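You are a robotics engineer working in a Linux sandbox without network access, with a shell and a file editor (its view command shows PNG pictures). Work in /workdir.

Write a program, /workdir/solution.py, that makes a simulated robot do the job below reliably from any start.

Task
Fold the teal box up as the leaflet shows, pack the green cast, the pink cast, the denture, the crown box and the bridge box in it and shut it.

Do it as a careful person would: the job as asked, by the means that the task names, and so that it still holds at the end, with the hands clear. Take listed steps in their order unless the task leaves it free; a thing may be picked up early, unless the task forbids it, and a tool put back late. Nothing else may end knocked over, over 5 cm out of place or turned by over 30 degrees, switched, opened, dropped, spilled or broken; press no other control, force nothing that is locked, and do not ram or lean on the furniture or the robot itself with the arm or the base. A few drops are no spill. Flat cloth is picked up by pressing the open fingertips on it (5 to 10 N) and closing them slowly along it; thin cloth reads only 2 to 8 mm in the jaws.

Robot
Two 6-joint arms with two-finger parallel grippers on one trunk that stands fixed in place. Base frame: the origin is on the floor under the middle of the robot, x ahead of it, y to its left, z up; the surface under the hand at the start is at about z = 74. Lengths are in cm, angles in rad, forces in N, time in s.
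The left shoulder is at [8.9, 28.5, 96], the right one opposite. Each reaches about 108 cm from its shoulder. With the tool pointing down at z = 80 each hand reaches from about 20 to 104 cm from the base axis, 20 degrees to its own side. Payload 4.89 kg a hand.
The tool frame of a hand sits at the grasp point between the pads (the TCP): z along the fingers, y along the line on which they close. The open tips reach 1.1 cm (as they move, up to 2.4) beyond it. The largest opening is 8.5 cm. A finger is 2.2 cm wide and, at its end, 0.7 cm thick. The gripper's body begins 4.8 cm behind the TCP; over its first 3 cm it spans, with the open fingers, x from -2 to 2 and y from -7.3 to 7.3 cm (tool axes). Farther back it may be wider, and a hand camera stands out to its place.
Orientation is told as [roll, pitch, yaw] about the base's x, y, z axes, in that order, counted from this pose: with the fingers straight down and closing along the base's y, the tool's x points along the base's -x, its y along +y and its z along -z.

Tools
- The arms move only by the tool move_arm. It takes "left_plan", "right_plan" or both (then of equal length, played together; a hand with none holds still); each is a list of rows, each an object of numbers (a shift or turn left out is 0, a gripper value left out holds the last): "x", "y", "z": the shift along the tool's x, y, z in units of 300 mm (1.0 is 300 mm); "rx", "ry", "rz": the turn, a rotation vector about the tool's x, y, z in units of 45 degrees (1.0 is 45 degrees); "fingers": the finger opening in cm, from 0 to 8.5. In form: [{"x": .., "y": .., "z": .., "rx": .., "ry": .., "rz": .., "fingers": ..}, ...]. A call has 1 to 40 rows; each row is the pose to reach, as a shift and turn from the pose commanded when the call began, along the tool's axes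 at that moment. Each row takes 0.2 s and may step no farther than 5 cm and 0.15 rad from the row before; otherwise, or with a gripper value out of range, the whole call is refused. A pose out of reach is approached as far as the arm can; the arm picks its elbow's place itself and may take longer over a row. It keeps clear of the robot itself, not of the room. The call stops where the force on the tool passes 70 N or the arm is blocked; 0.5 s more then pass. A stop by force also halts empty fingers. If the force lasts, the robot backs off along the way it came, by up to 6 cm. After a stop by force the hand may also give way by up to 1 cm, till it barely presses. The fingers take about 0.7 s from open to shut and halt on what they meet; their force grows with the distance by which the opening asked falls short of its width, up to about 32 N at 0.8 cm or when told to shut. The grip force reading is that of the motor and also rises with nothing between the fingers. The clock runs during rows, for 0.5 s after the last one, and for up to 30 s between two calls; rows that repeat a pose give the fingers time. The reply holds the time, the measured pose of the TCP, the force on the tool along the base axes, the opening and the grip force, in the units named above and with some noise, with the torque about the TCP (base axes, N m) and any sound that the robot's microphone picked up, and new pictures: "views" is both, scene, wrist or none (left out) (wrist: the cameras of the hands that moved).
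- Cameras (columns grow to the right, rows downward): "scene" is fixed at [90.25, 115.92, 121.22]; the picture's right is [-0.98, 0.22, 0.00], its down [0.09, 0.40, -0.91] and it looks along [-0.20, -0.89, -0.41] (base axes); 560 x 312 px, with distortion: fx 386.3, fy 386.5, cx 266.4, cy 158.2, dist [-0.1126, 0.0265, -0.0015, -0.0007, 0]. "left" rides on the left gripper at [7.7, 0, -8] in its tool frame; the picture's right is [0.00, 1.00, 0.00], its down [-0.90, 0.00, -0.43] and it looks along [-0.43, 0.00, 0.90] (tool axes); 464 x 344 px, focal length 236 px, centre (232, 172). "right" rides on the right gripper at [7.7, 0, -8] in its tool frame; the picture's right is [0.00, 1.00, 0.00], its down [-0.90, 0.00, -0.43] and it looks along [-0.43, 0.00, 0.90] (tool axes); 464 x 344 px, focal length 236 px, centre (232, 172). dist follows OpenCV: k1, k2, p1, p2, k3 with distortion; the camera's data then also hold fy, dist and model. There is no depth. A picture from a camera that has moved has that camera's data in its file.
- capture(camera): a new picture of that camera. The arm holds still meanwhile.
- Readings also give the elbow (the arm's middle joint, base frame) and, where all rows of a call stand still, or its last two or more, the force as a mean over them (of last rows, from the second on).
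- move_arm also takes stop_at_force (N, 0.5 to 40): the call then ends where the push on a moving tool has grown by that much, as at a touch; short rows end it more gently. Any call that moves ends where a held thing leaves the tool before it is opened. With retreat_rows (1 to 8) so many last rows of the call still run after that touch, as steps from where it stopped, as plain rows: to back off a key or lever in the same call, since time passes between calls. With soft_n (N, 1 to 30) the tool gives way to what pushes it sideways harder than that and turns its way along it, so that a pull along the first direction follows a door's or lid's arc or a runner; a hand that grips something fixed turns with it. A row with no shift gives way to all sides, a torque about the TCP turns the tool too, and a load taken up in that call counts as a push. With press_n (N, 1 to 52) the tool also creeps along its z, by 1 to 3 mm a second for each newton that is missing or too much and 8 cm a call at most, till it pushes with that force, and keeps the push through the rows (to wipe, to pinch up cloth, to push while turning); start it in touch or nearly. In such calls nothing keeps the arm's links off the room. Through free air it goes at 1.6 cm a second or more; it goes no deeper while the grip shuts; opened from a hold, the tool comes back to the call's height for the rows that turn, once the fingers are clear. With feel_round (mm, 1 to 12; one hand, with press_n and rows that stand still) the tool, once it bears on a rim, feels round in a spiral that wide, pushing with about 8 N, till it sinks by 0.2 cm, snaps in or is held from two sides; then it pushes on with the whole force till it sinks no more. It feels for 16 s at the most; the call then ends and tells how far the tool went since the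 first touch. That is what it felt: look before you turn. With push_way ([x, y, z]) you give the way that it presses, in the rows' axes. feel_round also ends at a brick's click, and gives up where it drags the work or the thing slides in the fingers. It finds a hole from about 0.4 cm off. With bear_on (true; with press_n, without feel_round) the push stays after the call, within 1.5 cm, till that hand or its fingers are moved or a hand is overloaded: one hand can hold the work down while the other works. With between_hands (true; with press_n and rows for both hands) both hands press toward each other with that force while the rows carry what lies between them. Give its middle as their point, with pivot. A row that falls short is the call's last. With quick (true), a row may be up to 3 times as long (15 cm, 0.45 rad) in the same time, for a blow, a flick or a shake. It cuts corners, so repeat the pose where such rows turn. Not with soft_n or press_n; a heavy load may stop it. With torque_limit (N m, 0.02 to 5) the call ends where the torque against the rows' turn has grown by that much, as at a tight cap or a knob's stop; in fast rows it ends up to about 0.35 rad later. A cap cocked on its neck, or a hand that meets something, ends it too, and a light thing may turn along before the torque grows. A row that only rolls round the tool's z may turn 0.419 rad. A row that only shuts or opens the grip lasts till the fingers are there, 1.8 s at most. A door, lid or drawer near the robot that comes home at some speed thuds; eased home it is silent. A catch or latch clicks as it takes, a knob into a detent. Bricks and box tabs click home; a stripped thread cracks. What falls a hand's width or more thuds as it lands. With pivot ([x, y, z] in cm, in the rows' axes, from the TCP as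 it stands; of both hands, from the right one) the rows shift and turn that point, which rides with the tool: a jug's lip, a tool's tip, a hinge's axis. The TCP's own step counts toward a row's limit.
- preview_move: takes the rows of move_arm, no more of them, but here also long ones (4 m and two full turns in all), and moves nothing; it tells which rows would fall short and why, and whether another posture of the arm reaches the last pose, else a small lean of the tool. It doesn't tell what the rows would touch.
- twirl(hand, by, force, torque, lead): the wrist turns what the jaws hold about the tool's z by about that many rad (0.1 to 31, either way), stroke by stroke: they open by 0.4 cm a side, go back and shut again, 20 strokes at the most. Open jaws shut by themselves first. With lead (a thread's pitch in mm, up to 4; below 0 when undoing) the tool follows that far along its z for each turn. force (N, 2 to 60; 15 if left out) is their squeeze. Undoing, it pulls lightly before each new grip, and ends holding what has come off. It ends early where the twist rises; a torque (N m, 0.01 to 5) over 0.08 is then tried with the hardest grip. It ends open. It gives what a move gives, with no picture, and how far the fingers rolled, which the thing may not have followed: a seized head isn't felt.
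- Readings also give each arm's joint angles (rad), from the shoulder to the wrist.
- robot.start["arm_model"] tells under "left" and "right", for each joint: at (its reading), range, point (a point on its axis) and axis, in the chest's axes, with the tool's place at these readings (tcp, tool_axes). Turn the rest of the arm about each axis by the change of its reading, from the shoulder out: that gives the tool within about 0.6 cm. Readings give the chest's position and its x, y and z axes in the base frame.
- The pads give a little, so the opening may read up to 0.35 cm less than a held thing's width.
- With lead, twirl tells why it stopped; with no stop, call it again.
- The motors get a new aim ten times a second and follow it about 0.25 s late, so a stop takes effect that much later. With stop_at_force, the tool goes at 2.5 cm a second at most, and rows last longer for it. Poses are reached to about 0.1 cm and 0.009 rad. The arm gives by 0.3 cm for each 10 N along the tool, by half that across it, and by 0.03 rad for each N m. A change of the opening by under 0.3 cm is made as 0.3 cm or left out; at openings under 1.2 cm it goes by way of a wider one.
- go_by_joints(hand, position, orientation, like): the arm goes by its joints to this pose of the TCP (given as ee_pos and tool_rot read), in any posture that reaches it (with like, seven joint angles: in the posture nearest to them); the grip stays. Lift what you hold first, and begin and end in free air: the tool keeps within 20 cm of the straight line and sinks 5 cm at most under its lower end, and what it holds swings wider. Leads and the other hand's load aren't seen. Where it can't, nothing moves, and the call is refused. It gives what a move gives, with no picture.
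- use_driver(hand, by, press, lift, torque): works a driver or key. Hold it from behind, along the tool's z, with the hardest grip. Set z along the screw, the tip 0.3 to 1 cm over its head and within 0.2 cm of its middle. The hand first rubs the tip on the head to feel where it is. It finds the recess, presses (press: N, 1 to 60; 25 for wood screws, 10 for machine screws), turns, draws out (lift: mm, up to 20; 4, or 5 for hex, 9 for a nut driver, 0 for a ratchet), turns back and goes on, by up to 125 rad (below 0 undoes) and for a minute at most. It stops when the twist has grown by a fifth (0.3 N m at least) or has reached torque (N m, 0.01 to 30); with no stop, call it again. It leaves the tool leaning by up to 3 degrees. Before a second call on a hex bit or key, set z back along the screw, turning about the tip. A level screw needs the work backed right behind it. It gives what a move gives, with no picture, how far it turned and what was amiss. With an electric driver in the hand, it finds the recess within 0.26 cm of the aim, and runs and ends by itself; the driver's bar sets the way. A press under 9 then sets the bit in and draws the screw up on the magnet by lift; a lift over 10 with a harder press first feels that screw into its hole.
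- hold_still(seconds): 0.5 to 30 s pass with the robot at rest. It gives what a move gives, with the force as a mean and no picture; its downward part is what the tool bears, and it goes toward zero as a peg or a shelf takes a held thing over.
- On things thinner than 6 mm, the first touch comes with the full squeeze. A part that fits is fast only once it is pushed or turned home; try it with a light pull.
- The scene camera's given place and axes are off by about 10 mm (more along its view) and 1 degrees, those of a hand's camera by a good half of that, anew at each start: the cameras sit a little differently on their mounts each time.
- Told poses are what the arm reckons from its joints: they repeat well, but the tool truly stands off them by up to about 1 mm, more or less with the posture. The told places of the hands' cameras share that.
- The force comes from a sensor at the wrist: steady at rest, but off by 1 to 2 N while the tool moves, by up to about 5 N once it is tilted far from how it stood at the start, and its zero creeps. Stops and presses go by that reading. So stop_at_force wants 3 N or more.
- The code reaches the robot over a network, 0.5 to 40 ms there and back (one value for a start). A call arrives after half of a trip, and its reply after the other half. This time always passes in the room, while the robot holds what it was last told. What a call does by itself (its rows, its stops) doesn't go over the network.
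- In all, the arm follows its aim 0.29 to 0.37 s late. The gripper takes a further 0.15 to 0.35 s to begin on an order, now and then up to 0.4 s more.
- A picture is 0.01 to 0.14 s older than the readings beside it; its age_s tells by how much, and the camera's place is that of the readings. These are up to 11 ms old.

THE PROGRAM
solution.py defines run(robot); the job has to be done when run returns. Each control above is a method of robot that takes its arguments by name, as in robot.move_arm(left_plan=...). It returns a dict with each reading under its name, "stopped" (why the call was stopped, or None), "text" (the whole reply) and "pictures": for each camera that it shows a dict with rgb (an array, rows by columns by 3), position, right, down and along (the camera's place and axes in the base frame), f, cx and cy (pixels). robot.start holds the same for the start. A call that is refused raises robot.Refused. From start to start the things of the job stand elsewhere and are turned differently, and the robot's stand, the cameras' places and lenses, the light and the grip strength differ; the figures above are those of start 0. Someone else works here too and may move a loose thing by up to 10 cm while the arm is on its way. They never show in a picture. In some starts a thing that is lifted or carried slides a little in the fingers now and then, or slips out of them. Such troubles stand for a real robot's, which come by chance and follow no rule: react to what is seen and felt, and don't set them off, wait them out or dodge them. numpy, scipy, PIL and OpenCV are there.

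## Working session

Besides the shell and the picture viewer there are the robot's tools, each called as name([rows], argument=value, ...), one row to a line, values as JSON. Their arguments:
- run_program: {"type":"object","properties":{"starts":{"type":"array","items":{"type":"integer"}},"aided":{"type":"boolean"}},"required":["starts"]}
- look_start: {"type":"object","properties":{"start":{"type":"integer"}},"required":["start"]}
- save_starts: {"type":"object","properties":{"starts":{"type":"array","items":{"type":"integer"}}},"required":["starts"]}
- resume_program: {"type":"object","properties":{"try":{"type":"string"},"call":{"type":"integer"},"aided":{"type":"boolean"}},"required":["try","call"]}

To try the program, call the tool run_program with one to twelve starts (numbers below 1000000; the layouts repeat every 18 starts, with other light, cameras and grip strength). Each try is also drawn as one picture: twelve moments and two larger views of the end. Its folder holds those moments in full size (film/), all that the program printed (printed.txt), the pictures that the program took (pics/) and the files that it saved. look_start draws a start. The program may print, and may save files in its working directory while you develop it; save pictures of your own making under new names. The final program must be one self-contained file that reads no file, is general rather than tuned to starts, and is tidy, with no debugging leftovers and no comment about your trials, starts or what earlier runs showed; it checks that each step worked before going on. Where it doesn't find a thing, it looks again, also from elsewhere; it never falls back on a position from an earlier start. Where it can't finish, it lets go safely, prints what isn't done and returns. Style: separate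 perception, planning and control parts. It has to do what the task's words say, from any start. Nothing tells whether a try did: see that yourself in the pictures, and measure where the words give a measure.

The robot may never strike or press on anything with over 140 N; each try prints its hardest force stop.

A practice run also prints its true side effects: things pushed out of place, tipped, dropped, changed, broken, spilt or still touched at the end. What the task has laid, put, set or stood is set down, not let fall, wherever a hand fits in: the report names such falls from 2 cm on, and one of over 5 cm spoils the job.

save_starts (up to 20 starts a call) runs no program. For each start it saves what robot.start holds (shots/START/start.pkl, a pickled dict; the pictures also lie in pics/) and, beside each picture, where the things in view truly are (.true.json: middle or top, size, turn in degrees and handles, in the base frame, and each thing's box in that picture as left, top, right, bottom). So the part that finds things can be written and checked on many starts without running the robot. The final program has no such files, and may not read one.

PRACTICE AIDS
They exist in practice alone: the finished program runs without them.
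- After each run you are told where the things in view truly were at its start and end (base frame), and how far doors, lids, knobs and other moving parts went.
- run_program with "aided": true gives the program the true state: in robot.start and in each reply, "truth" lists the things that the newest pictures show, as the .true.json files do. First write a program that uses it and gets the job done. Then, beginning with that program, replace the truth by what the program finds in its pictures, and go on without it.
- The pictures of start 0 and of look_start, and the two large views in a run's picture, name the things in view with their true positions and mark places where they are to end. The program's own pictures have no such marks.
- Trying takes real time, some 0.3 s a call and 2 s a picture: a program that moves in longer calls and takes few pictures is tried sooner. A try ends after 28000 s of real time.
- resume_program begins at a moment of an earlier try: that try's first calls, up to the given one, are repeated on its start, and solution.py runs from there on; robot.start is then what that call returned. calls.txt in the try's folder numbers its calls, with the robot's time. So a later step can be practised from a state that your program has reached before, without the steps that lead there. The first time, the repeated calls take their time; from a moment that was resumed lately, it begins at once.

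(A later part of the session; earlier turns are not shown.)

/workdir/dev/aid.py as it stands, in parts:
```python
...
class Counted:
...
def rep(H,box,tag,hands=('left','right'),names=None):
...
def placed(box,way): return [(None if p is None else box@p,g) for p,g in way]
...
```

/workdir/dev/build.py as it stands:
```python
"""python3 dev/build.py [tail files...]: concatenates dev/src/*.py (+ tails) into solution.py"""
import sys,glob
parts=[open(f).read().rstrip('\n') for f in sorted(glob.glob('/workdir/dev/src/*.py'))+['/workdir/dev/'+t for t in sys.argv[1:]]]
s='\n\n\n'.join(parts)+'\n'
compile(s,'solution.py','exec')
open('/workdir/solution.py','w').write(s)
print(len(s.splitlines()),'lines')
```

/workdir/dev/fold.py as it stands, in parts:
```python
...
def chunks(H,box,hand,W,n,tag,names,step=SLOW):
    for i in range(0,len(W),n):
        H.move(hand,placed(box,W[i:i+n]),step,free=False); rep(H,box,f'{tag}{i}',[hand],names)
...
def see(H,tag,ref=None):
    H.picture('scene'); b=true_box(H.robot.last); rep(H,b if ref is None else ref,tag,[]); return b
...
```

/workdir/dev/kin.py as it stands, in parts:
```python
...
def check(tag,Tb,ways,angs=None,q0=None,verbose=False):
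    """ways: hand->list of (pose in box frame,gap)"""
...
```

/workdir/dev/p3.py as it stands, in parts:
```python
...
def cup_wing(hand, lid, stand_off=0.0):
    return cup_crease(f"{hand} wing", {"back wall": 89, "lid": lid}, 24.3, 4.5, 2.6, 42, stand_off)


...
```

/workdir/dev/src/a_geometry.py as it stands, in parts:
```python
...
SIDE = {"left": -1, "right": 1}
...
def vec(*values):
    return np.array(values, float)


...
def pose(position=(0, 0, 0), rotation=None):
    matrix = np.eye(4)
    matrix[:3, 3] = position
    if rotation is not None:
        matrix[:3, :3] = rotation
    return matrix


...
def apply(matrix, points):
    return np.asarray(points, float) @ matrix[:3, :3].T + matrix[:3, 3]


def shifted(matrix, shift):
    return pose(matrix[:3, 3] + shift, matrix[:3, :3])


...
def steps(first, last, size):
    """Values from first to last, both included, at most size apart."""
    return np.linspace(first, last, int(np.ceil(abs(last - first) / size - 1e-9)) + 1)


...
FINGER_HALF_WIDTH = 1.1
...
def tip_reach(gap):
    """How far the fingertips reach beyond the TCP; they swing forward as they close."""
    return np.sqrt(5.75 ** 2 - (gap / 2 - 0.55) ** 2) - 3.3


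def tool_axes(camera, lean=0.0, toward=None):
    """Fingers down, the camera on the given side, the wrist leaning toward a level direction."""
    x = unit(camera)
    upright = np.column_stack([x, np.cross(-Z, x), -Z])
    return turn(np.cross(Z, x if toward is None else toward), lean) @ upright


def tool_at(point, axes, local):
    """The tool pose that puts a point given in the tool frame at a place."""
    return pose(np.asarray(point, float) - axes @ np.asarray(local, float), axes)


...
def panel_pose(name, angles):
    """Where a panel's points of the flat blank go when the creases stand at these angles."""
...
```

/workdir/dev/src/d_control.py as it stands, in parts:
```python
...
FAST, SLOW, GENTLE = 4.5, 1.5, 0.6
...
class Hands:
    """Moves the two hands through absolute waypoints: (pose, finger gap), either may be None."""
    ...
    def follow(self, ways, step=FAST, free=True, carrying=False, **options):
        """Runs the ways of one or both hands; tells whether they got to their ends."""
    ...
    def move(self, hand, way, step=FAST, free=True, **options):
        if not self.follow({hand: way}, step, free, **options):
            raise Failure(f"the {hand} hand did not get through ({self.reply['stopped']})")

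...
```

```bash
cd /workdir/dev && for f in pack.py p3.py t1.py t5.py t8.py t9.py t11.py kin.py chk4.py; do echo "#### $f"; cat $f; done
```

```text
#### pack.py
KIND={'green cast':(90,0,5.0,1.35,(-.7,4.1,107)),'pink cast':(90,0,5.0,1.35,(4.7,2.6,-31)),'denture':(0,1.2,6.25,.9,(-2.5,-3.4,178)),'crown box':(0,0,4.2,1.1,(-6.3,1.6,90)),'bridge box':(90,0,3.8,1.1,(4.4,-3.3,-89))}
BASE={'left':vec(6,42,0),'right':vec(6,-42,0)}
def twist_of(h,T): return wrap(bearing(T[:3,0])-bearing(BASE[h]-T[:3,3]))
def swing(h,a,b):
    ta,tb=twist_of(h,a),twist_of(h,b); n=int(abs(tb-ta)/60)+1; way=[]
    for k in range(1,n):
        p=a[:3,3]+(b-a)[:3,3]*k/n; way.append((pose(p,tool_axes(heading(bearing(BASE[h]-p)+ta+(tb-ta)*k/n))),None))
    return way+[(b,None)]
def at_z(T,z): return shifted(T,(z-T[2,3])*Z)
def item(H,h,name):
    t=things(H.robot.capture(camera=h))[name]; return flat_pose(*t['centre'][:2],t['foot_top_z'][0],t['yaw'])
def fetch(H,name,to):
    h='left'; F=item(H,'scene',name); d=unit((F[:3,3]-BASE[h])*(1,1,0)); r=np.linalg.norm((F[:3,3]-BASE[h])[:2])
    tilt=np.interp(r,(90,94,98,101.5,104,106),(0,10,20,30,40,50)); ax=tool_axes(d,tilt,-d)
    ax=tool_axes(-d,min(tilt,30),-d) if tilt<=30 else ax
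    g=tips_at(F[:3,3]+d*.5+Z*(.35+1.1*sin(tilt)),ax,6.5)
    pre=shifted(g,-d*8+Z*10)
    H.move(h,swing(h,H.aim[h],pre)+[(shifted(g,-d*3+3*Z),8.5),(g,8.5)]); H.move(h,[(None,0)]*5,free=False); print('far',tilt,H.opening(h),H.joints(h))
    p=shifted(g,(to-F[:3,3])*(1,1,0))
    H.move(h,[(shifted(g,-d*2+1.5*Z),0),(shifted(p,1.5*Z),0),(shifted(p,.3*Z),0)]); H.move(h,[(p,0)]+[(p,8.5)]*4+[(shifted(p,10*Z),8.5)],free=False)
def pack(H,h,name):
    axis,off,w,z,(x,y,yaw)=KIND[name]; F=item(H,'scene',name); box=true_box(H.robot.last); G=box@flat_pose(x,y,CARD,yaw)
    opts=[tips_at(vec(0,off,z),tool_axes(heading(axis+k)),w) for k in(90,-90)]
    loc=min(opts,key=lambda L:max(abs(twist_of(h,F@L)),abs(twist_of(h,G@L)))); g,p=F@loc,G@loc
    print(name,twist_of(h,g),twist_of(h,p))
    H.move(h,[(at_z(H.aim[h],96),8.5)]+swing(h,at_z(H.aim[h],96),at_z(g,96))+[(shifted(g,4*Z),8.5),(g,8.5)]); print(H.joints(h))
    H.move(h,[(None,0)]*5,free=False); print('gap',H.opening(h))
    hz=98 if h=='left' else 86
    H.move(h,[(at_z(g,hz),0)]+swing(h,at_z(g,hz),at_z(p,hz))+[(shifted(p,6*Z),0)]); print(H.joints(h))
    H.move(h,[(shifted(p,1*Z),0)]); H.follow({h:[(shifted(p,-.3*Z),0)]},GENTLE,False,stop_at_force=3); rep(H,box,'down',[h],['lid'])
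    H.aim[h]=H.where(h); H.move(h,[(None,w+.7)]*4+[(shifted(p,6*Z),None),(at_z(p,96),None)])
    F2=item(H,'scene',name); b2=true_box(H.robot.last); d=inverse(b2)@F2; print('placed',d[:3,3],yaw_of(d)); rep(H,box,'box',[],['lid'])
#### p3.py
def cup_crease(name, angles, place, reach, depth, slant=0.0, stand_off=0.0, fold=100.0):
    """One fingertip on the outer face of a panel, the other on that of the panel it hangs from.

    The wrist slants along the crease toward the flap's end, or toward the right side.
    """
    panel = PANELS[name]
    outward = vec(*panel.outward, 0)
    along = np.abs(np.cross(outward, Z))
    crease = vec(*panel.crease, 0) * (1 - along) + place * along + stand_off * outward
    on_parent = crease - reach * outward
    on_panel = (crease + (depth * cos(fold) + CARD / 2 * sin(fold)) * outward
                + (depth * sin(fold) + CARD / 2 * (1 - cos(fold))) * Z)
    across = unit(on_panel - on_parent)
    inward = np.cross(np.cross(outward, Z), across)
    z, x = cos(slant) * inward - sin(slant) * along, sin(slant) * inward + cos(slant) * along
    gap = np.linalg.norm(on_panel - on_parent)
    local = tool_at((on_panel + on_parent) / 2, np.column_stack([x, np.cross(z, x), z]),
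                    (FINGER_HALF_WIDTH * np.sign(slant), 0, tip_reach(gap)))
    return panel_pose(panel.parent, angles) @ local, gap


def half_turned(waypoint):
    return waypoint[0] @ pose(rotation=turn(Z, 180)), waypoint[1]


def cup_wing(hand, lid, stand_off=0.0):
    return cup_crease(f"{hand} wing", {"back wall": 89, "lid": lid}, 24.3, 4.5, 2.6, 42, stand_off)


def plan_sweep(first, last):
    way = []
    for angle in steps(first, last, 8):
        angles = {"back wall": min(angle, 86), "lid": max(0, angle - 86)}
        crease = apply(panel_pose("lid", angles), vec(3.0, 28.85, 0))
        way.append((tool_at(crease - 2.0 * Z, tool_axes(-Y if 0 else X), (0, 0, tip_reach(0))), 0.0))
    return [(shifted(p, 1.0 * Y), g) for p, g in way]
#### t1.py
def run(robot):
    robot=Counted(robot); H=Hands(robot)
    H.picture('scene'); T=things(H.reply); box=true_box(H.reply)
    H.move('left',[(tips_at(vec(60,45,100),tool_axes(heading(180)),8.5),8.5)])
    for name,spot in(('crown box',(66,-36)),('denture',(56,-31)),('bridge box',(47,-22))):
        t=T[name]; yaw=t['yaw']+(0 if name=='denture' else 90)
        cam=180+wrap(yaw+90-180,180); ax=tool_axes(heading(cam))
        g=tips_at(vec(*t['centre'][:2],74.5),ax,4); p=tips_at(vec(*spot,74.55),ax,4)
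        H.move('right',[raised((g,8.5),10),raised((g,8.5),2),(g,8.5)]); H.set_gap('right',0,False); print(name,H.opening('right'),H.reply['right_grasp_force'])
        H.move('right',[raised((g,0),8),raised((p,0),8),raised((p,0),1.5)]); H.move('right',[(p,0)],GENTLE,False); H.set_gap('right',8.5); H.move('right',[raised((p,8.5),10)])
    H.move('right',[(tips_at(vec(50,-35,100),tool_axes(heading(180)),8.5),8.5)])
    rep(H,box,'parked')
    goal=flat_pose(55,6,74,-68)
    w=plan_hold('left',0,3)
    H.move('left',placed(box,[raised(w,15),raised(w,1),raised(w,.1)]))
    H.press('left',15); rep(H,box,'pressed',['left'])
    rel=inverse(box)@H.aim['left']
    mid=blend(box,goal,.5)
    H.press('left',15,[(mid@rel,None),(goal@rel,None)],1.5); rep(H,goal,'dragged',['left'])
    H.move('left',[(shifted(H.aim['left'],12*Z),None)]); H.picture('scene'); rep(H,goal,'up')
#### t5.py
def run(robot):
    robot=Counted(robot,37); H=Hands(robot)
    box=see(H,'start')
    for h in('right','left'): do_side(H,box,h); box=see(H,'after',box)
    for h in('left','right'): do_ear(H,box,h,'front'); box=see(H,'after',box)
    do_front(H,box)
    both_up(H,'right'); see(H,'end',box)
#### t8.py
NL=['back wall','lid','left wing','right wing','flap','left back ear']
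def do_lid(H,box):
    h='left'; e=WING_EDGE; N=NL
    w=edge_pose(e,(-1.1,0),(-.6,0))
    H.move(h,placed(box,[raised(w,14)]))
    hold(H,box,'right',plan_hold('right',3.5,-.5,18,gap=6),{h:placed(box,[raised(w,14),raised(w,1)])})
    H.move(h,placed(box,[edge_pose(e,(-1.,0),(-.5,0))]*3),free=False); rest=H.force(h); bite=.2
    for k in range(5):
        H.move(h,placed(box,[edge_pose(e,(bite-.5,0),(bite,0))]*3),free=False)
        push=(H.force(h)-rest)@out_dir(box,e); rep(H,box,f'bite {bite:.2f} push {push:.1f}',[h],N)
        if push>1.5: bite+=(6-push)/20; break
        bite+=.25
    W=plan_wing_scoop(bite)
    chunks(H,box,h,W,3,'scoop',N)
    chunks(H,box,h,plan_raise_lid(8,92),3,'raise',N)
    H.move(h,placed(box,[pinch_wing(h,0,4.6),pinch_wing(h,0,4.6)]+[pinch_wing(h,0,0)]*4),SLOW,free=False); rep(H,box,'pinch',[h],N)
def do_twist(H,box,h,top=120):
    chunks(H,box,h,[pinch_wing(h,a) for a in steps(10,top,10)],2,'twist',NL)
    H.move(h,placed(box,[pinch_wing(h,a) for a in steps(top,50,10)]),free=False); rep(H,box,'back',[h],NL)
def run(robot):
    robot=Counted(robot,130); H=Hands(robot)
    box=see(H,'start')
    for h in('right','left'): do_ear(H,box,h,'back'); box=see(H,'after',box)
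    do_lid(H,box); do_twist(H,box,'left'); see(H,'end',box)
#### t9.py
def run(robot):
    robot=Counted(robot,176); H=Hands(robot); H.gap['left']=0; H.gap['right']=6
    box=see(H,'start')
    do_right_wing(H,box); do_flap(H,box); see(H,'end',box); wait(H,8); see(H,'end',box); print(robot.ang)
#### t11.py
def run(robot):
    robot=Counted(robot,208); H=Hands(robot)
    H.move_both({'left':[(at_z(H.aim['left'],104),8.5),(pose((62,35,104),tool_axes(-X)),8.5)],'right':[(at_z(H.aim['right'],106),8.5),(pose((55,-30,104),tool_axes(-X)),8.5)]})
    pack(H,'left','green cast'); H.move('left',swing('left',H.aim['left'],pose((62,35,100),tool_axes(-X))))
    fetch(H,'pink cast',vec(81,36,74)); pack(H,'left','pink cast'); H.move('left',swing('left',H.aim['left'],pose((50,38,100),tool_axes(-X))))
    for n in('denture','crown box','bridge box'): pack(H,'right',n)
    H.move('right',swing('right',H.aim['right'],pose((54,0,100),tool_axes(-X)))); H.picture('right'); H.move('right',[(pose((52,-22,100),tool_axes(-X)),None)]); see(H,'end')
#### kin.py
"""offline kinematics + collision check"""
import pickle,numpy as np,cv2
exec(open('/workdir/dev/src/a_geometry.py').read())
AM=pickle.load(open('/workdir/shots/0/start.pkl','rb'))['arm_model']
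IDX=[0,1,3,4,5,6]
def fk(h,q):
    m=AM[h]; T=pose((0,0,96)); Ts=[];ax=[];pt=[]
    for i in range(7):
        if i!=2:
            ax.append(T[:3,:3]@unit(m['axis'][i])); pt.append(apply(T,m['point'][i]))
            T=T@turn_about(np.array(m['point'][i]),m['axis'][i],np.degrees(q[i]-m['at'][i]))
    U,_,Vt=np.linalg.svd(np.array(m['tool_axes']).T)
    return T@pose(m['tcp'],U@Vt),np.array(ax),np.array(pt)
def ik(h,T,q):
    q=np.array(q,float)
    for it in range(60):
        F,ax,pt=fk(h,q); e=np.r_[(T-F)[:3,3],turn_between(F,T)*20]
        if np.linalg.norm(e)<1e-2: break
        J=np.vstack([np.cross(ax,F[:3,3]-pt).T,ax.T*20])
        dq=J.T@np.linalg.solve(J@J.T+0.5*np.eye(6),e); dq*=min(1,.3/np.abs(dq).max())
        q[IDX]+=dq; r=np.array(AM[h]['range']); q=np.clip(q,r[:,0],r[:,1])
    return q,np.linalg.norm(e)
def seg(a,b,r):
    n=int(np.linalg.norm(np.subtract(b,a))/(r*.5))+2
    return np.c_[np.linspace(a,b,n),np.full(n,r)]
def gripper_spheres(g):
    t=tip_reach(g); S=[]
    for s in(-1,1):
        for x in(-.6,.6):
            S.append(seg((x,s*(g/2+.4),t-.4),(x,s*(g/2+.4),t-3.6),.45))
            S.append(seg((x,s*(g/2+.8),t-1.1),(x,s*(g/2+.8),t-3.6),.45))
        k=6.0+ .3*g/8.5
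        for x in(-.7,.7): S.append(seg((x,s*(g/2+2.35),t-4.6),(x,s*(5.4+.11*g),-6.9-.1*g),.7))
        for x in(-1.35,1.35): S.append(seg((x,s*(g/2+.7),t-4.4),(x,s*1.3,-8.5),.6))
        S.append(seg((0,s*2,-7.5),(0,s*5.3,-7.5),1.3))
    S.append(seg((0,0,-11),(0,0,-16),3.9)); S.append(seg((0,-1.5,-7),(0,1.5,-7),2.1))
    S.append(seg((8,-.5,-8.4),(8,.5,-8.4),1.7)); S.append(seg((3.5,0,-10.3),(7,0,-8.8),.8))
    for y in(-1,1): S.append(seg((-4.3,y,-7.6),(-4.3,y,-9.4),1.1))
    return np.vstack(S)
def spheres(h,q,g):
    F,ax,pt=fk(h,q); G=gripper_spheres(g); G=np.c_[apply(F,G[:,:3]),G[:,3]]
    w3=F[:3,3]-F[:3,2]*24.2; n=unit(pt[4]-pt[3]); off=(pt[1]-pt[2])@n
    A=[seg(F[:3,3]-F[:3,2]*16,F[:3,3]-F[:3,2]*26,4),seg(w3,pt[4]-unit(w3-pt[4])*1.5,4),seg(pt[4],pt[3]-n*1.5,4),seg(pt[3],pt[2],4),seg(pt[2]+n*off,pt[1],5),seg(pt[2],pt[2]+n*off,6)]
    return G,np.vstack(A)
def dist(A,B): return (np.linalg.norm(A[:,None,:3]-B[None,:,:3],axis=2)-A[:,None,3]-B[None,:,3]).min()
def panel_dist(S,Tb,ang,name):
    P=apply(inverse(Tb@panel_pose(name,ang)),S[:,:3]); o=np.array(PANELS[name].outline,np.float32)
    d=np.array([max(0,-cv2.pointPolygonTest(o,(float(p[0]),float(p[1])),True)) for p in P])
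    return (np.hypot(d,np.maximum(0,abs(P[:,2]-.15)-.15))-S[:,3]).min()
def check(tag,Tb,ways,angs=None,q0=None,verbose=False):
    """ways: hand->list of (pose in box frame,gap)"""
    q={h:np.array(AM[h]['at']) for h in ways}; n=max(len(w) for w in ways.values())
    for h in ways:
        F=fk(h,q[h])[0]; T=Tb@ways[h][0][0]
        if q0 and h in q0: q[h]=q0[h]; F=fk(h,q[h])[0]
        for s in np.linspace(0,1,12): q[h],e=ik(h,blend(F,T,s),q[h])
    out=dict(arm=99,table=99,err=0); Q={h:[] for h in ways}; hits={}
    for i in range(n):
        S={}
        for h,w in ways.items():
            T,g=w[min(i,len(w)-1)]; q[h],e=ik(h,Tb@T,q[h]); Q[h].append(q[h]); out['err']=max(out['err'],e)
            G,A=spheres(h,q[h],g); S[h]=np.vstack([G,A])
            body=S[h][S[h][:,3]>.5]; out['table']=min(out['table'],(body[:,2]-body[:,3]).min()-74)
            if angs is not None:
                a=angs[min(i,len(angs)-1)] if isinstance(angs,list) else angs
                for nm in PANELS:
                    for part,SS in(('body',body[body[:,2]<110]),('finger',G[G[:,3]<.5])):
                        d=panel_dist(SS,Tb,a,nm)
                        if d<(.6 if part=='body' else .2) and d<hits.get((h,part,nm),(9,))[0]: hits[h,part,nm]=(round(d,2),i)
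        if len(S)==2: out['arm']=min(out['arm'],dist(S['left'],S['right']))
    np.set_printoptions(precision=2,suppress=True,linewidth=200)
    print(tag,{k:round(float(v),2) for k,v in out.items()},*[f"| {h[0]} elbow>{np.min(Q[h],0)[3]:.2f} j5 {np.min(Q[h],0)[5]:.2f}..{np.max(Q[h],0)[5]:.2f} j6 {np.min(Q[h],0)[6]:.2f}..{np.max(Q[h],0)[6]:.2f}" for h in Q])
    if hits: print('    ',{' '.join(k):(float(v[0]),v[1]) for k,v in hits.items()})
    return q
#### chk4.py
from kin import *
exec(open('src/c_planning.py').read());exec(open('p2.py').read());exec(open('p3.py').read())
Tb=flat_pose(54,5.3,74,-66)
A={'left side':90,'right side':90,'left front ear':90,'right front ear':90,'front wall':90,'wall top':90,'inner wall':90,'left back ear':89,'right back ear':89,'flap':53,'left wing':52,'right wing':52}
check('sweep',Tb,{'right':plan_sweep(30,98)},[{**A,"back wall": min(a, 86), "lid": max(0, a - 86)} for a in steps(30,98,8)])
check('hook',Tb,{'right':plan_sweep(98,98),'left':[cup_wing('left',12,2.7)]},{**A,'back wall':89,'lid':12})
S=steps(12,68,4)
check('cup',Tb,{h:[cup_wing(h,a) for a in S] for h in SIDE},[{**A,'back wall':89,'lid':a,'left wing':100,'right wing':100} for a in S])
B={**A,'back wall':89,'lid':68,'left wing':89,'right wing':89}
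for f in(lambda w:w,half_turned):
  back=f(cup_crease('lid',B,-3,2.5,3.0,0,fold=68))
  check('back',Tb,{'left':[back],'right':[cup_wing('right',68)]},B)
for f in(lambda w:w,half_turned):
  S=steps(60,77,3)
  check('flap',Tb,{'left':[back],'right':[f(cup_crease('flap',{**B,'lid':a},2,4,2.3,0,fold=108)) for a in S]},[{**B,'lid':a,'flap':108} for a in S])
for w in(cup_wing('left',12),cup_wing('right',68),back,cup_crease('flap',{**B,'lid':72},2,4,2.3,0,fold=108)): print(w[0].round(2),w[1])
```

```bash
cd /workdir && ls runs/033_start0 runs/033_start0/pics runs/033_start0/film; ls start0/pics; tail -20 runs/033_start0/printed.txt
```

```text
runs/033_start0:
calls.txt
film
film.png
pics
printed.txt
solution.py

runs/033_start0/film:
00_385s.png
01_385s.png
02_407s.png
03_411s.png
04_422s.png
05_439s.png
06_460s.png
07_460s.png
08_477s.png
09_477s.png
10_495s.png
11_495s.png

runs/033_start0/pics:
258_scene.json
258_scene.png
260_scene.json
260_scene.png
267_scene.json
267_scene.png
269_scene.json
269_scene.png
274_scene.json
274_scene.png
281_scene.json
281_scene.png
283_scene.json
283_scene.png
290_scene.json
290_scene.png
291_scene.json
291_scene.png
298_scene.json
298_scene.png
299_scene.json
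299_scene.png
306_scene.json
306_scene.png
308_right.json
308_right.png
310_scene.json
310_scene.png
000_left.json
000_left.png
000_right.json
000_right.png
000_scene.json
000_scene.png
[238] down t=458 box -0.00,-0.02,-0.0 z74.1 tl0 |r [-2.55 -4.61  1.19] F[-0.2  0.3  1.7] M[-8. -2. -2.] g6.24 | LID=-0
placed [-2.59 -3.45  0.3 ] 177.18910656969766
[240] box t=460 box 0.00,-0.01,-0.1 z74.1 tl0 | 
crown box 63.28940686250036 65.00278666911225
[-0.12  0.59  0.    1.85  2.43  1.57 -1.33]
gap 4.21
[ 0.66  0.69  0.    1.46  2.15  1.57 -1.33]
   STOPPED 246 stopped in row 3 (right hand): the force on the tool changed by as much as was asked; the commanded pose now lies on the row's line, as far along as the tool got
[246] down t=474 box 0.00,0.00,0.0 z74.1 tl0 |r [-6.28  1.59  1.36] F[-0.4  0.3  0.8] M[-4. -5.  0.] g4.21 | 
placed [-6.19  1.53  0.3 ] 90.19022129988629
[248] box t=477 box -0.00,-0.01,-0.0 z74.1 tl0 | LID=-0
bridge box 60.99665415548856 -17.038671229580302
[ 0.15  0.35  0.    2.29  2.63  1.57 -1.36]
gap 3.8
[0.52 0.52 0.   1.74 2.26 1.57 0.08]
   STOPPED 254 stopped in row 3 (right hand): the force on the tool changed by as much as was asked; the commanded pose now lies on the row's line, as far along as the tool got
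[254] down t=489 box -0.00,0.00,0.0 z74.1 tl0 |r [ 4.4  -3.27  1.42] F[-0.7 -0.   2. ] M[-11.  -6.  -1.] g3.80 | LID=-0
placed [ 4.43 -3.38  0.3 ] -88.81089343030234
[256] box t=492 box 0.00,0.01,0.0 z74.1 tl0 | 
[260] end t=495 box 0.00,0.00,0.0 z74.1 tl0 | LS=90 RS=90 LBE=86 RBE=86 FW=90 WT=94 IW=85 FLAP=53 LW=51
```

View /workdir/start0/pics/000_scene.png

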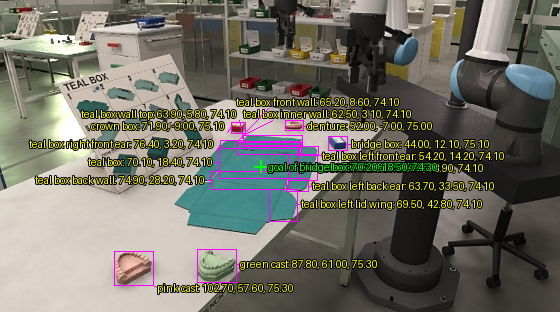

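```bash
cd /workdir && python3 dev/mg.py v/a.png runs/033_start0/pics/308_right.png runs/033_start0/pics/310_scene.png -c 2 -s 2; cat dev/mg.py; cat runs/033_start0/calls.txt | tail -8
```

```text
import sys,cv2,numpy as np,argparse
a=argparse.ArgumentParser(); a.add_argument('out'); a.add_argument('files',nargs='+'); a.add_argument('-c',type=int,default=3); a.add_argument('-s',type=float,default=1); a.add_argument('-r',action='store_true'); a.add_argument('--crop',type=int,nargs=4); a.add_argument('-g',type=float,default=1)
a=a.parse_args()
ims=[]
for f in a.files:
    im=cv2.imread(f)
    if a.crop: im=im[a.crop[1]:a.crop[3],a.crop[0]:a.crop[2]]
    if a.r: im=im[::-1,::-1]
    im=cv2.resize(im,None,fx=a.s,fy=a.s,interpolation=cv2.INTER_CUBIC if a.s>1 else cv2.INTER_AREA)
    if a.g!=1: im=(255*(im/255.)**a.g).astype(np.uint8)
    cv2.putText(im,f.split('/')[-1][:-4],(3,14),0,0.5,(0,255,255),1)
    ims.append(im)
H=max(i.shape[0] for i in ims);W=max(i.shape[1] for i in ims)
n=(len(ims)+a.c-1)//a.c
M=np.zeros((n*H,a.c*W,3),np.uint8)
for k,i in enumerate(ims): M[k//a.c*H:k//a.c*H+i.shape[0],k%a.c*W:k%a.c*W+i.shape[1]]=i
cv2.imwrite(a.out,M)
253 487.5 s move_arm
254 488.9 s move_arm
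255 491.8 s move_arm
256 491.8 s capture
257 493.3 s move_arm
258 493.4 s capture
259 495.1 s move_arm
260 495.1 s capture
```

View /workdir/v/a.png

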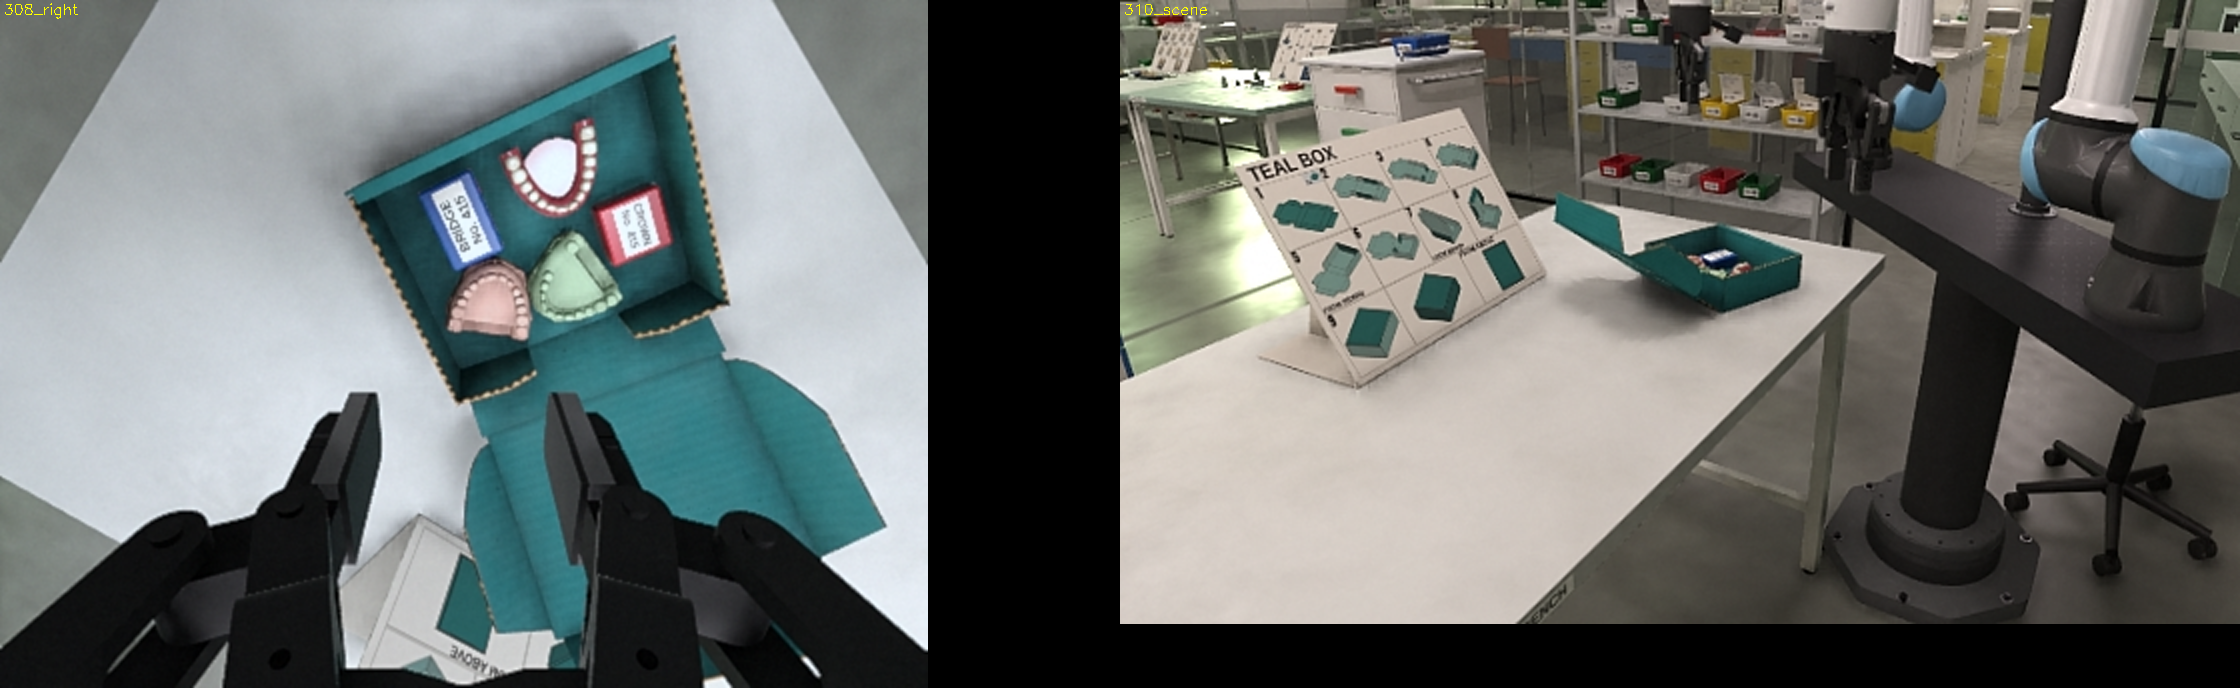

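```bash
cd /workdir/dev && python3 - <<'E'
s=open('p3.py').read()
s=s[:s.index('def plan_sweep')]+'''def lid_angles(total):
    return {"back wall": min(total, 89), "lid": max(0, total - 89)}


def plan_sweep(first, last):
    """The open fingers stand behind the lid's far crease and bring it upright."""
    way, gap = [], 4.0
    for total in steps(first, last, 8):
        crease = apply(panel_pose("lid", lid_angles(total)), vec(-3.5, 28.85, 0))
        axes = tool_axes(-Y, np.interp(total, (30, 70), (20, 5)), Y)
        way.append((tool_at(crease, axes, (FINGER_HALF_WIDTH + 0.1, 0, tip_reach(gap) - 1.8)), gap))
    return way
'''
open('p3.py','w').write(s)
s=open('chk4.py').read()
s=s.replace("""check('sweep',Tb,{'right':plan_sweep(30,98)},[{**A,"back wall": min(a, 86), "lid": max(0, a - 86)} for a in steps(30,98,8)])
check('hook',Tb,{'right':plan_sweep(98,98),'left':[cup_wing('left',12,2.7)]},{**A,'back wall':89,'lid':12})""","""check('sweep',Tb,{'left':plan_sweep(30,101)},[{**A,**lid_angles(a)} for a in steps(30,101,8)])
check('hook',Tb,{'left':plan_sweep(101,101),'right':[cup_wing('right',8,2.7)]},{**A,'back wall':89,'lid':12})""")
open('chk4.py','w').write(s)
E
python3 chk4.py
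```

```text
sweep {'arm': 99.0, 'table': 11.34, 'err': 0.0} | l elbow>0.97 j5 1.41..1.52 j6 0.46..0.70
     {'left finger lid': (-0.26, 9), 'left body flap': (-0.22, 0), 'left finger flap': (0.12, 0)}
hook {'arm': 6.03, 'table': 16.87, 'err': 0.0} | l elbow>1.63 j5 1.51..1.51 j6 0.70..0.70 | r elbow>0.67 j5 1.23..1.23 j6 0.31..0.31
     {'left finger lid': (-0.26, 0)}
cup {'arm': 8.09, 'table': 9.48, 'err': 0.0} | l elbow>1.79 j5 0.97..1.53 j6 0.83..1.08 | r elbow>0.82 j5 1.10..1.20 j6 0.26..0.33
     {'left finger left wing': (0.17, 14), 'right finger right wing': (0.17, 14)}
back {'arm': 9.08, 'table': 3.28, 'err': 0.0} | l elbow>1.15 j5 1.14..1.14 j6 1.91..1.91 | r elbow>2.07 j5 1.10..1.10 j6 0.26..0.26
     {'left finger back wall': (0.11, 0), 'left finger lid': (0.1, 0), 'right finger right wing': (-0.26, 0)}
back {'arm': 9.08, 'table': 3.28, 'err': 0.0} | l elbow>1.15 j5 1.14..1.14 j6 -1.23..-1.23 | r elbow>2.07 j5 1.10..1.10 j6 0.26..0.26
     {'left finger back wall': (0.11, 0), 'left finger lid': (0.1, 0), 'right finger right wing': (-0.26, 0)}
flap {'arm': 7.78, 'table': 3.28, 'err': 0.0} | l elbow>1.15 j5 1.14..1.14 j6 -1.23..-1.23 | r elbow>1.74 j5 1.58..1.63 j6 -1.43..-1.42
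     {'left finger back wall': (0.11, 6), 'left finger lid': (-0.35, 0), 'right finger lid': (0.11, 6), 'right finger flap': (0.05, 6)}
flap {'arm': 7.78, 'table': 3.28, 'err': 0.0} | l elbow>1.15 j5 1.14..1.14 j6 -1.23..-1.23 | r elbow>1.74 j5 1.58..1.63 j6 1.71..1.72
     {'left finger back wall': (0.11, 6), 'left finger lid': (-0.35, 0), 'right finger lid': (0.11, 6), 'right finger flap': (0.05, 6)}
[[ 0.37 -0.84  0.41 -8.06]
 [-0.69 -0.54 -0.48  6.8 ]
 [ 0.62 -0.1  -0.78 16.82]
 [ 0.    0.    0.    1.  ]] 5.009699324760404
[[-0.37 -0.84 -0.41  8.06]
 [-0.9   0.21  0.37 -1.83]
 [-0.23  0.5  -0.83 10.7 ]
 [ 0.    0.    0.    1.  ]] 5.009699324760404
[[-1.   -0.    0.   -3.  ]
 [-0.    0.59 -0.81  8.68]
 [ 0.   -0.81 -0.59  6.33]
 [ 0.    0.    0.    1.  ]] 4.735725389480493
[[ 1.    0.    0.    2.  ]
 [ 0.   -0.96  0.27 -4.91]
 [ 0.   -0.27 -0.96 11.02]
 [ 0.    0.    0.    1.  ]] 4.178575102118625
```

```bash
cd /workdir/dev && sed -i 's/np.interp(total, (30, 70), (20, 5)), Y)/np.interp(total, (30, 70, 100), (28, 5, -8)), Y)/' p3.py && cat > t12.py <<'E'
NC=['back wall','lid','left wing','right wing','flap']
def back_off(w,d): return (w[0]@pose((0,0,-d)),w[1])
def run(robot):
    robot=Counted(robot,259); H=Hands(robot); N=NC; L,R='left','right'
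    box=see(H,'start'); print(robot.ang)
    W=plan_sweep(30,101); w=W[0]
    H.move(L,placed(box,[(shifted(w[0],vec(0,3,16)),4),(shifted(w[0],vec(0,2,0)),4),w])); rep(H,box,'behind',[L],N)
    chunks(H,box,L,W[1:],3,'sweep',N,2.5)
    w=cup_wing(R,8,2.7)
    H.move(R,placed(box,[(shifted(back_off(w,8)[0],vec(2,0,3)),w[1]),back_off(w,4),w])); rep(H,box,'hookR',[L,R],N)
    w=cup_wing(R,12,2.7); H.move(R,placed(box,[w]),free=False)
    w=cup_wing(L,12,2.7)
    H.move(L,placed(box,[(shifted(W[-1][0],vec(0,2,0)),4),(shifted(W[-1][0],vec(-6,4,4)),4),back_off(w,6),back_off(w,3),w])); rep(H,box,'hookL',[L,R],N)
    for so in(1.8,.9,0):
        H.follow({h:placed(box,[cup_wing(h,12,so)]) for h in SIDE},GENTLE,False); rep(H,box,f'squeeze {so}',[L,R],N)
    for a in(24,36,44,52,60,68):
        H.follow({h:placed(box,[cup_wing(h,a-4),cup_wing(h,a)]) for h in SIDE},SLOW,False); rep(H,box,f'lid {a}',[L,R],N)
    see(H,'end',box); print(robot.ang)
E
cd .. && python3 dev/build.py aid.py fold.py p3.py t12.py
```

```text
664 lines
```

resume_program(try="runs/033_start0", call=259, aided=true)

```text
start 0: the program crashed; ended at 506 s after 6 calls; force stops 0; side effects: case box lid is still touched; picture: runs/034_start0/film.png
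truly, at the start (base frame, cm): teal box middle [70.1, 18.4, 74.1], turned -26.0 degrees; green cast middle [87.8, 61.0, 75.3], turned 139.0 degrees; teal box inside top [70.2, 18.5, 74.3], turned -26.0 degrees; pink cast middle [102.7, 57.6, 75.3], turned 34.0 degrees; denture middle [52.0, -7.0, 75.0], turned -132.0 degrees; crown box middle [71.9, -9.0, 75.1], turned -21.0 degrees; bridge box middle [44.0, 12.1, 75.1], turned -93.0 degrees; teal box left back ear middle [63.7, 33.5, 74.1], turned to 0.0 degrees (shut 90.0, open 0.0); teal box left side middle [59.0, 23.9, 74.1], turned to 0.0 degrees (shut 90.0, open 0.0); teal box inner wall middle [62.5, 3.1, 74.1], turned to -0.0 degrees (shut 90.0, open 0.0); teal box left lid wing middle [69.5, 42.8, 74.1], turned to 0.0 degrees (shut 90.0, open 0.0); teal box wall top middle [63.9, 5.8, 74.1], turned to -0.0 degrees (shut 90.0, open 0.0); teal box front wall middle [65.2, 8.6, 74.1], turned to -0.0 degrees (shut 90.0, open 0.0); teal box left front ear middle [54.2, 14.2, 74.1], turned to -0.0 degrees (shut 90.0, open 0.0); teal box back wall middle [74.9, 28.2, 74.1], turned to -0.0 degrees (shut 90.0, open 0.0); teal box right front ear middle [76.4, 3.2, 74.1], turned to -0.0 degrees (shut 90.0, open 0.0)
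truly, at the end (base frame, cm): teal box middle [53.8, 5.3, 74.1], turned -65.0 degrees; teal box inside top [54.0, 5.3, 74.3], turned -65.0 degrees; denture middle [49.8, 6.2, 75.3], turned 112.0 degrees; crown box middle [52.7, 11.6, 75.4], turned 25.0 degrees; bridge box middle [52.7, -0.1, 75.4], turned -154.0 degrees; teal box lid flap middle [57.2, 6.8, 95.8], turned to 52.8 degrees (shut 90.0, open 0.0); teal box lid middle [60.1, 8.1, 87.2], turned to 8.7 degrees (shut 90.0, open 0.0); teal box left lid wing middle [54.2, 17.0, 87.3], turned to 50.9 degrees (shut 90.0, open 0.0); teal box right lid wing middle [63.0, -2.2, 87.3], turned to 49.6 degrees (shut 90.0, open 0.0); teal box left back ear middle [58.2, 14.6, 76.9], turned to 90.0 degrees (shut 90.0, open 0.0); teal box back wall middle [61.3, 8.6, 76.9], turned to 90.4 degrees (shut 90.0, open 0.0); teal box left side middle [49.8, 14.0, 76.9], turned to 89.9 degrees (shut 90.0, open 0.0); teal box right back ear middle [63.7, 2.4, 76.9], turned to 90.0 degrees (shut 90.0, open 0.0); teal box wall top middle [46.7, 2.0, 79.6], turned to 94.4 degrees (shut 90.0, open 0.0); teal box right side middle [57.9, -3.5, 76.9], turned to 90.1 degrees (shut 90.0, open 0.0); teal box inner wall middle [47.1, 2.2, 76.9], turned to 84.9 degrees (shut 90.0, open 0.0)
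truly, parts that move: teal box left back ear turns from 90 (shut) to 0 (open) degrees: 0 at the start, 0 to 90 on the way, 90 at the end; teal box left side turns from 90 (shut) to 0 (open) degrees: 0 at the start, 0 to 89.9 on the way, 89.9 at the end; teal box inner wall turns from 90 (shut) to 0 (open) degrees: -0 at the start, -0 to 84.9 on the way, 84.9 at the end; teal box left lid wing turns from 90 (shut) to 0 (open) degrees: 0 at the start, 0 to 50.9 on the way, 50.9 at the end; teal box wall top turns from 90 (shut) to 0 (open) degrees: -0 at the start, -0 to 94.4 on the way, 94.4 at the end; teal box front wall turns from 90 (shut) to 0 (open) degrees: -0 at the start, -0 to 89.5 on the way, 89.5 at the end; teal box left front ear turns from 90 (shut) to 0 (open) degrees: -0 at the start, -0 to -0 on the way, -0 at the end; teal box back wall turns from 90 (shut) to 0 (open) degrees: -0 at the start, -0 to 90.4 on the way, 90.4 at the end
[260] start t=495 box 0.00,0.00,0.0 z74.1 tl0 | LS=90 RS=90 LBE=86 RBE=86 FW=90 WT=94 IW=85 FLAP=53 LW=51
{'left side': 89.9, 'right side': 90.2, 'left back ear': 86.0, 'right back ear': 86.4, 'front wall': 89.5, 'wall top': 94.4, 'inner wall': 84.9, 'flap': 52.8, 'left wing': 50.9}
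[261] behind t=499 box 0.01,0.02,0.1 z74.1 tl0 |l [-3.54 26.28  8.2 ] F[ 1.   0.2 -1.3] M[-12.  12. -11.] g4.00 | BW=38 LID=-0 LW=51 RW=50 FLAP=53
[262] sweep0 t=500 box 0.00,0.01,0.0 z74.1 tl0 |l [-3.49 21.24 14.68] F[ 0.5 -0.2 -1. ] M[ 5.  7. -1.] g4.00 | BW=53 LID=1 LW=51 RW=50 FLAP=53
[263] sweep3 t=502 box 0.01,0.01,0.1 z74.1 tl0 |l [-3.48 13.99 18.55] F[ 0.3 -0.3 -0.4] M[13.  8.  0.] g4.00 | BW=74 LID=4 LW=51 RW=50 FLAP=53
[264] sweep6 t=504 box 0.00,-0.07,0.1 z74.1 tl0 |l [-3.46  6.95 19.02] F[ 0.4 -0.5  0.6] M[19.  8.  6.] g4.00 | BW=90 LID=10 LW=51 RW=50 FLAP=53
Traceback (most recent call last):
  File "solution.py", line 656, in run
    H.move(R,placed(box,[(shifted(back_off(w,8)[0],vec(2,0,3)),w[1]),back_off(w,4),w])); rep(H,box,'hookR',[L,R],N)
    ~~~~~~^^^^^^^^^^^^^^^^^^^^^^^^^^^^^^^^^^^^^^^^^^^^^^^^^^^^^^^^^^^^^^^^^^^^^^^^^^^^^
  File "solution.py", line 460, in move
    raise Failure(f"the {hand} hand did not get through ({self.reply['stopped']})")
<run_path>.Failure: the right hand did not get through (None)
```

```bash
cd /workdir && ls runs/034_start0/film && python3 dev/mg.py v/a.png $(ls runs/034_start0/film/*.png | tail -2) -c 2 -s 1.5
```

```text
00_385s.png
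01_407s.png
02_407s.png
03_433s.png
04_433s.png
05_456s.png
06_456s.png
07_481s.png
08_481s.png
09_495s.png
10_495s.png
11_506s.png
```

View /workdir/v/a.png

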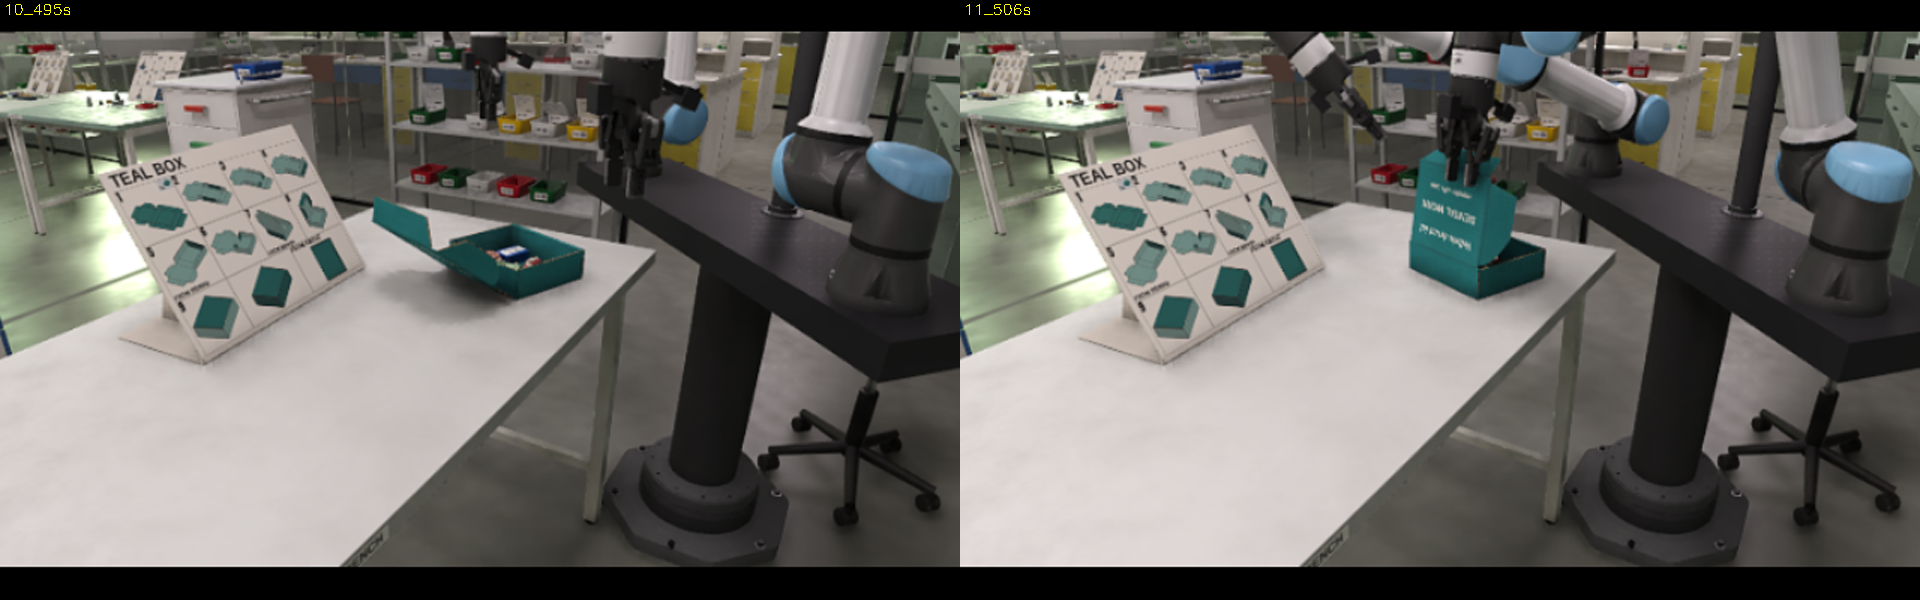

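```bash
cd /workdir/dev && python3 - <<'E'
s=open('t12.py').read()
s=s.replace("[(shifted(back_off(w,8)[0],vec(2,0,3)),w[1]),back_off(w,4),w]","[(shifted(w[0],vec(10,0,3)),w[1]),(shifted(w[0],vec(3,1,0)),w[1]),w]")
s=s.replace("back_off(w,6),back_off(w,3),w]","(shifted(w[0],vec(-5,3,3)),w[1]),(shifted(w[0],vec(-3,1,0)),w[1]),w]")
open('t12.py','w').write(s)
E
cd .. && python3 dev/build.py aid.py fold.py p3.py t12.py
```

```text
664 lines
```

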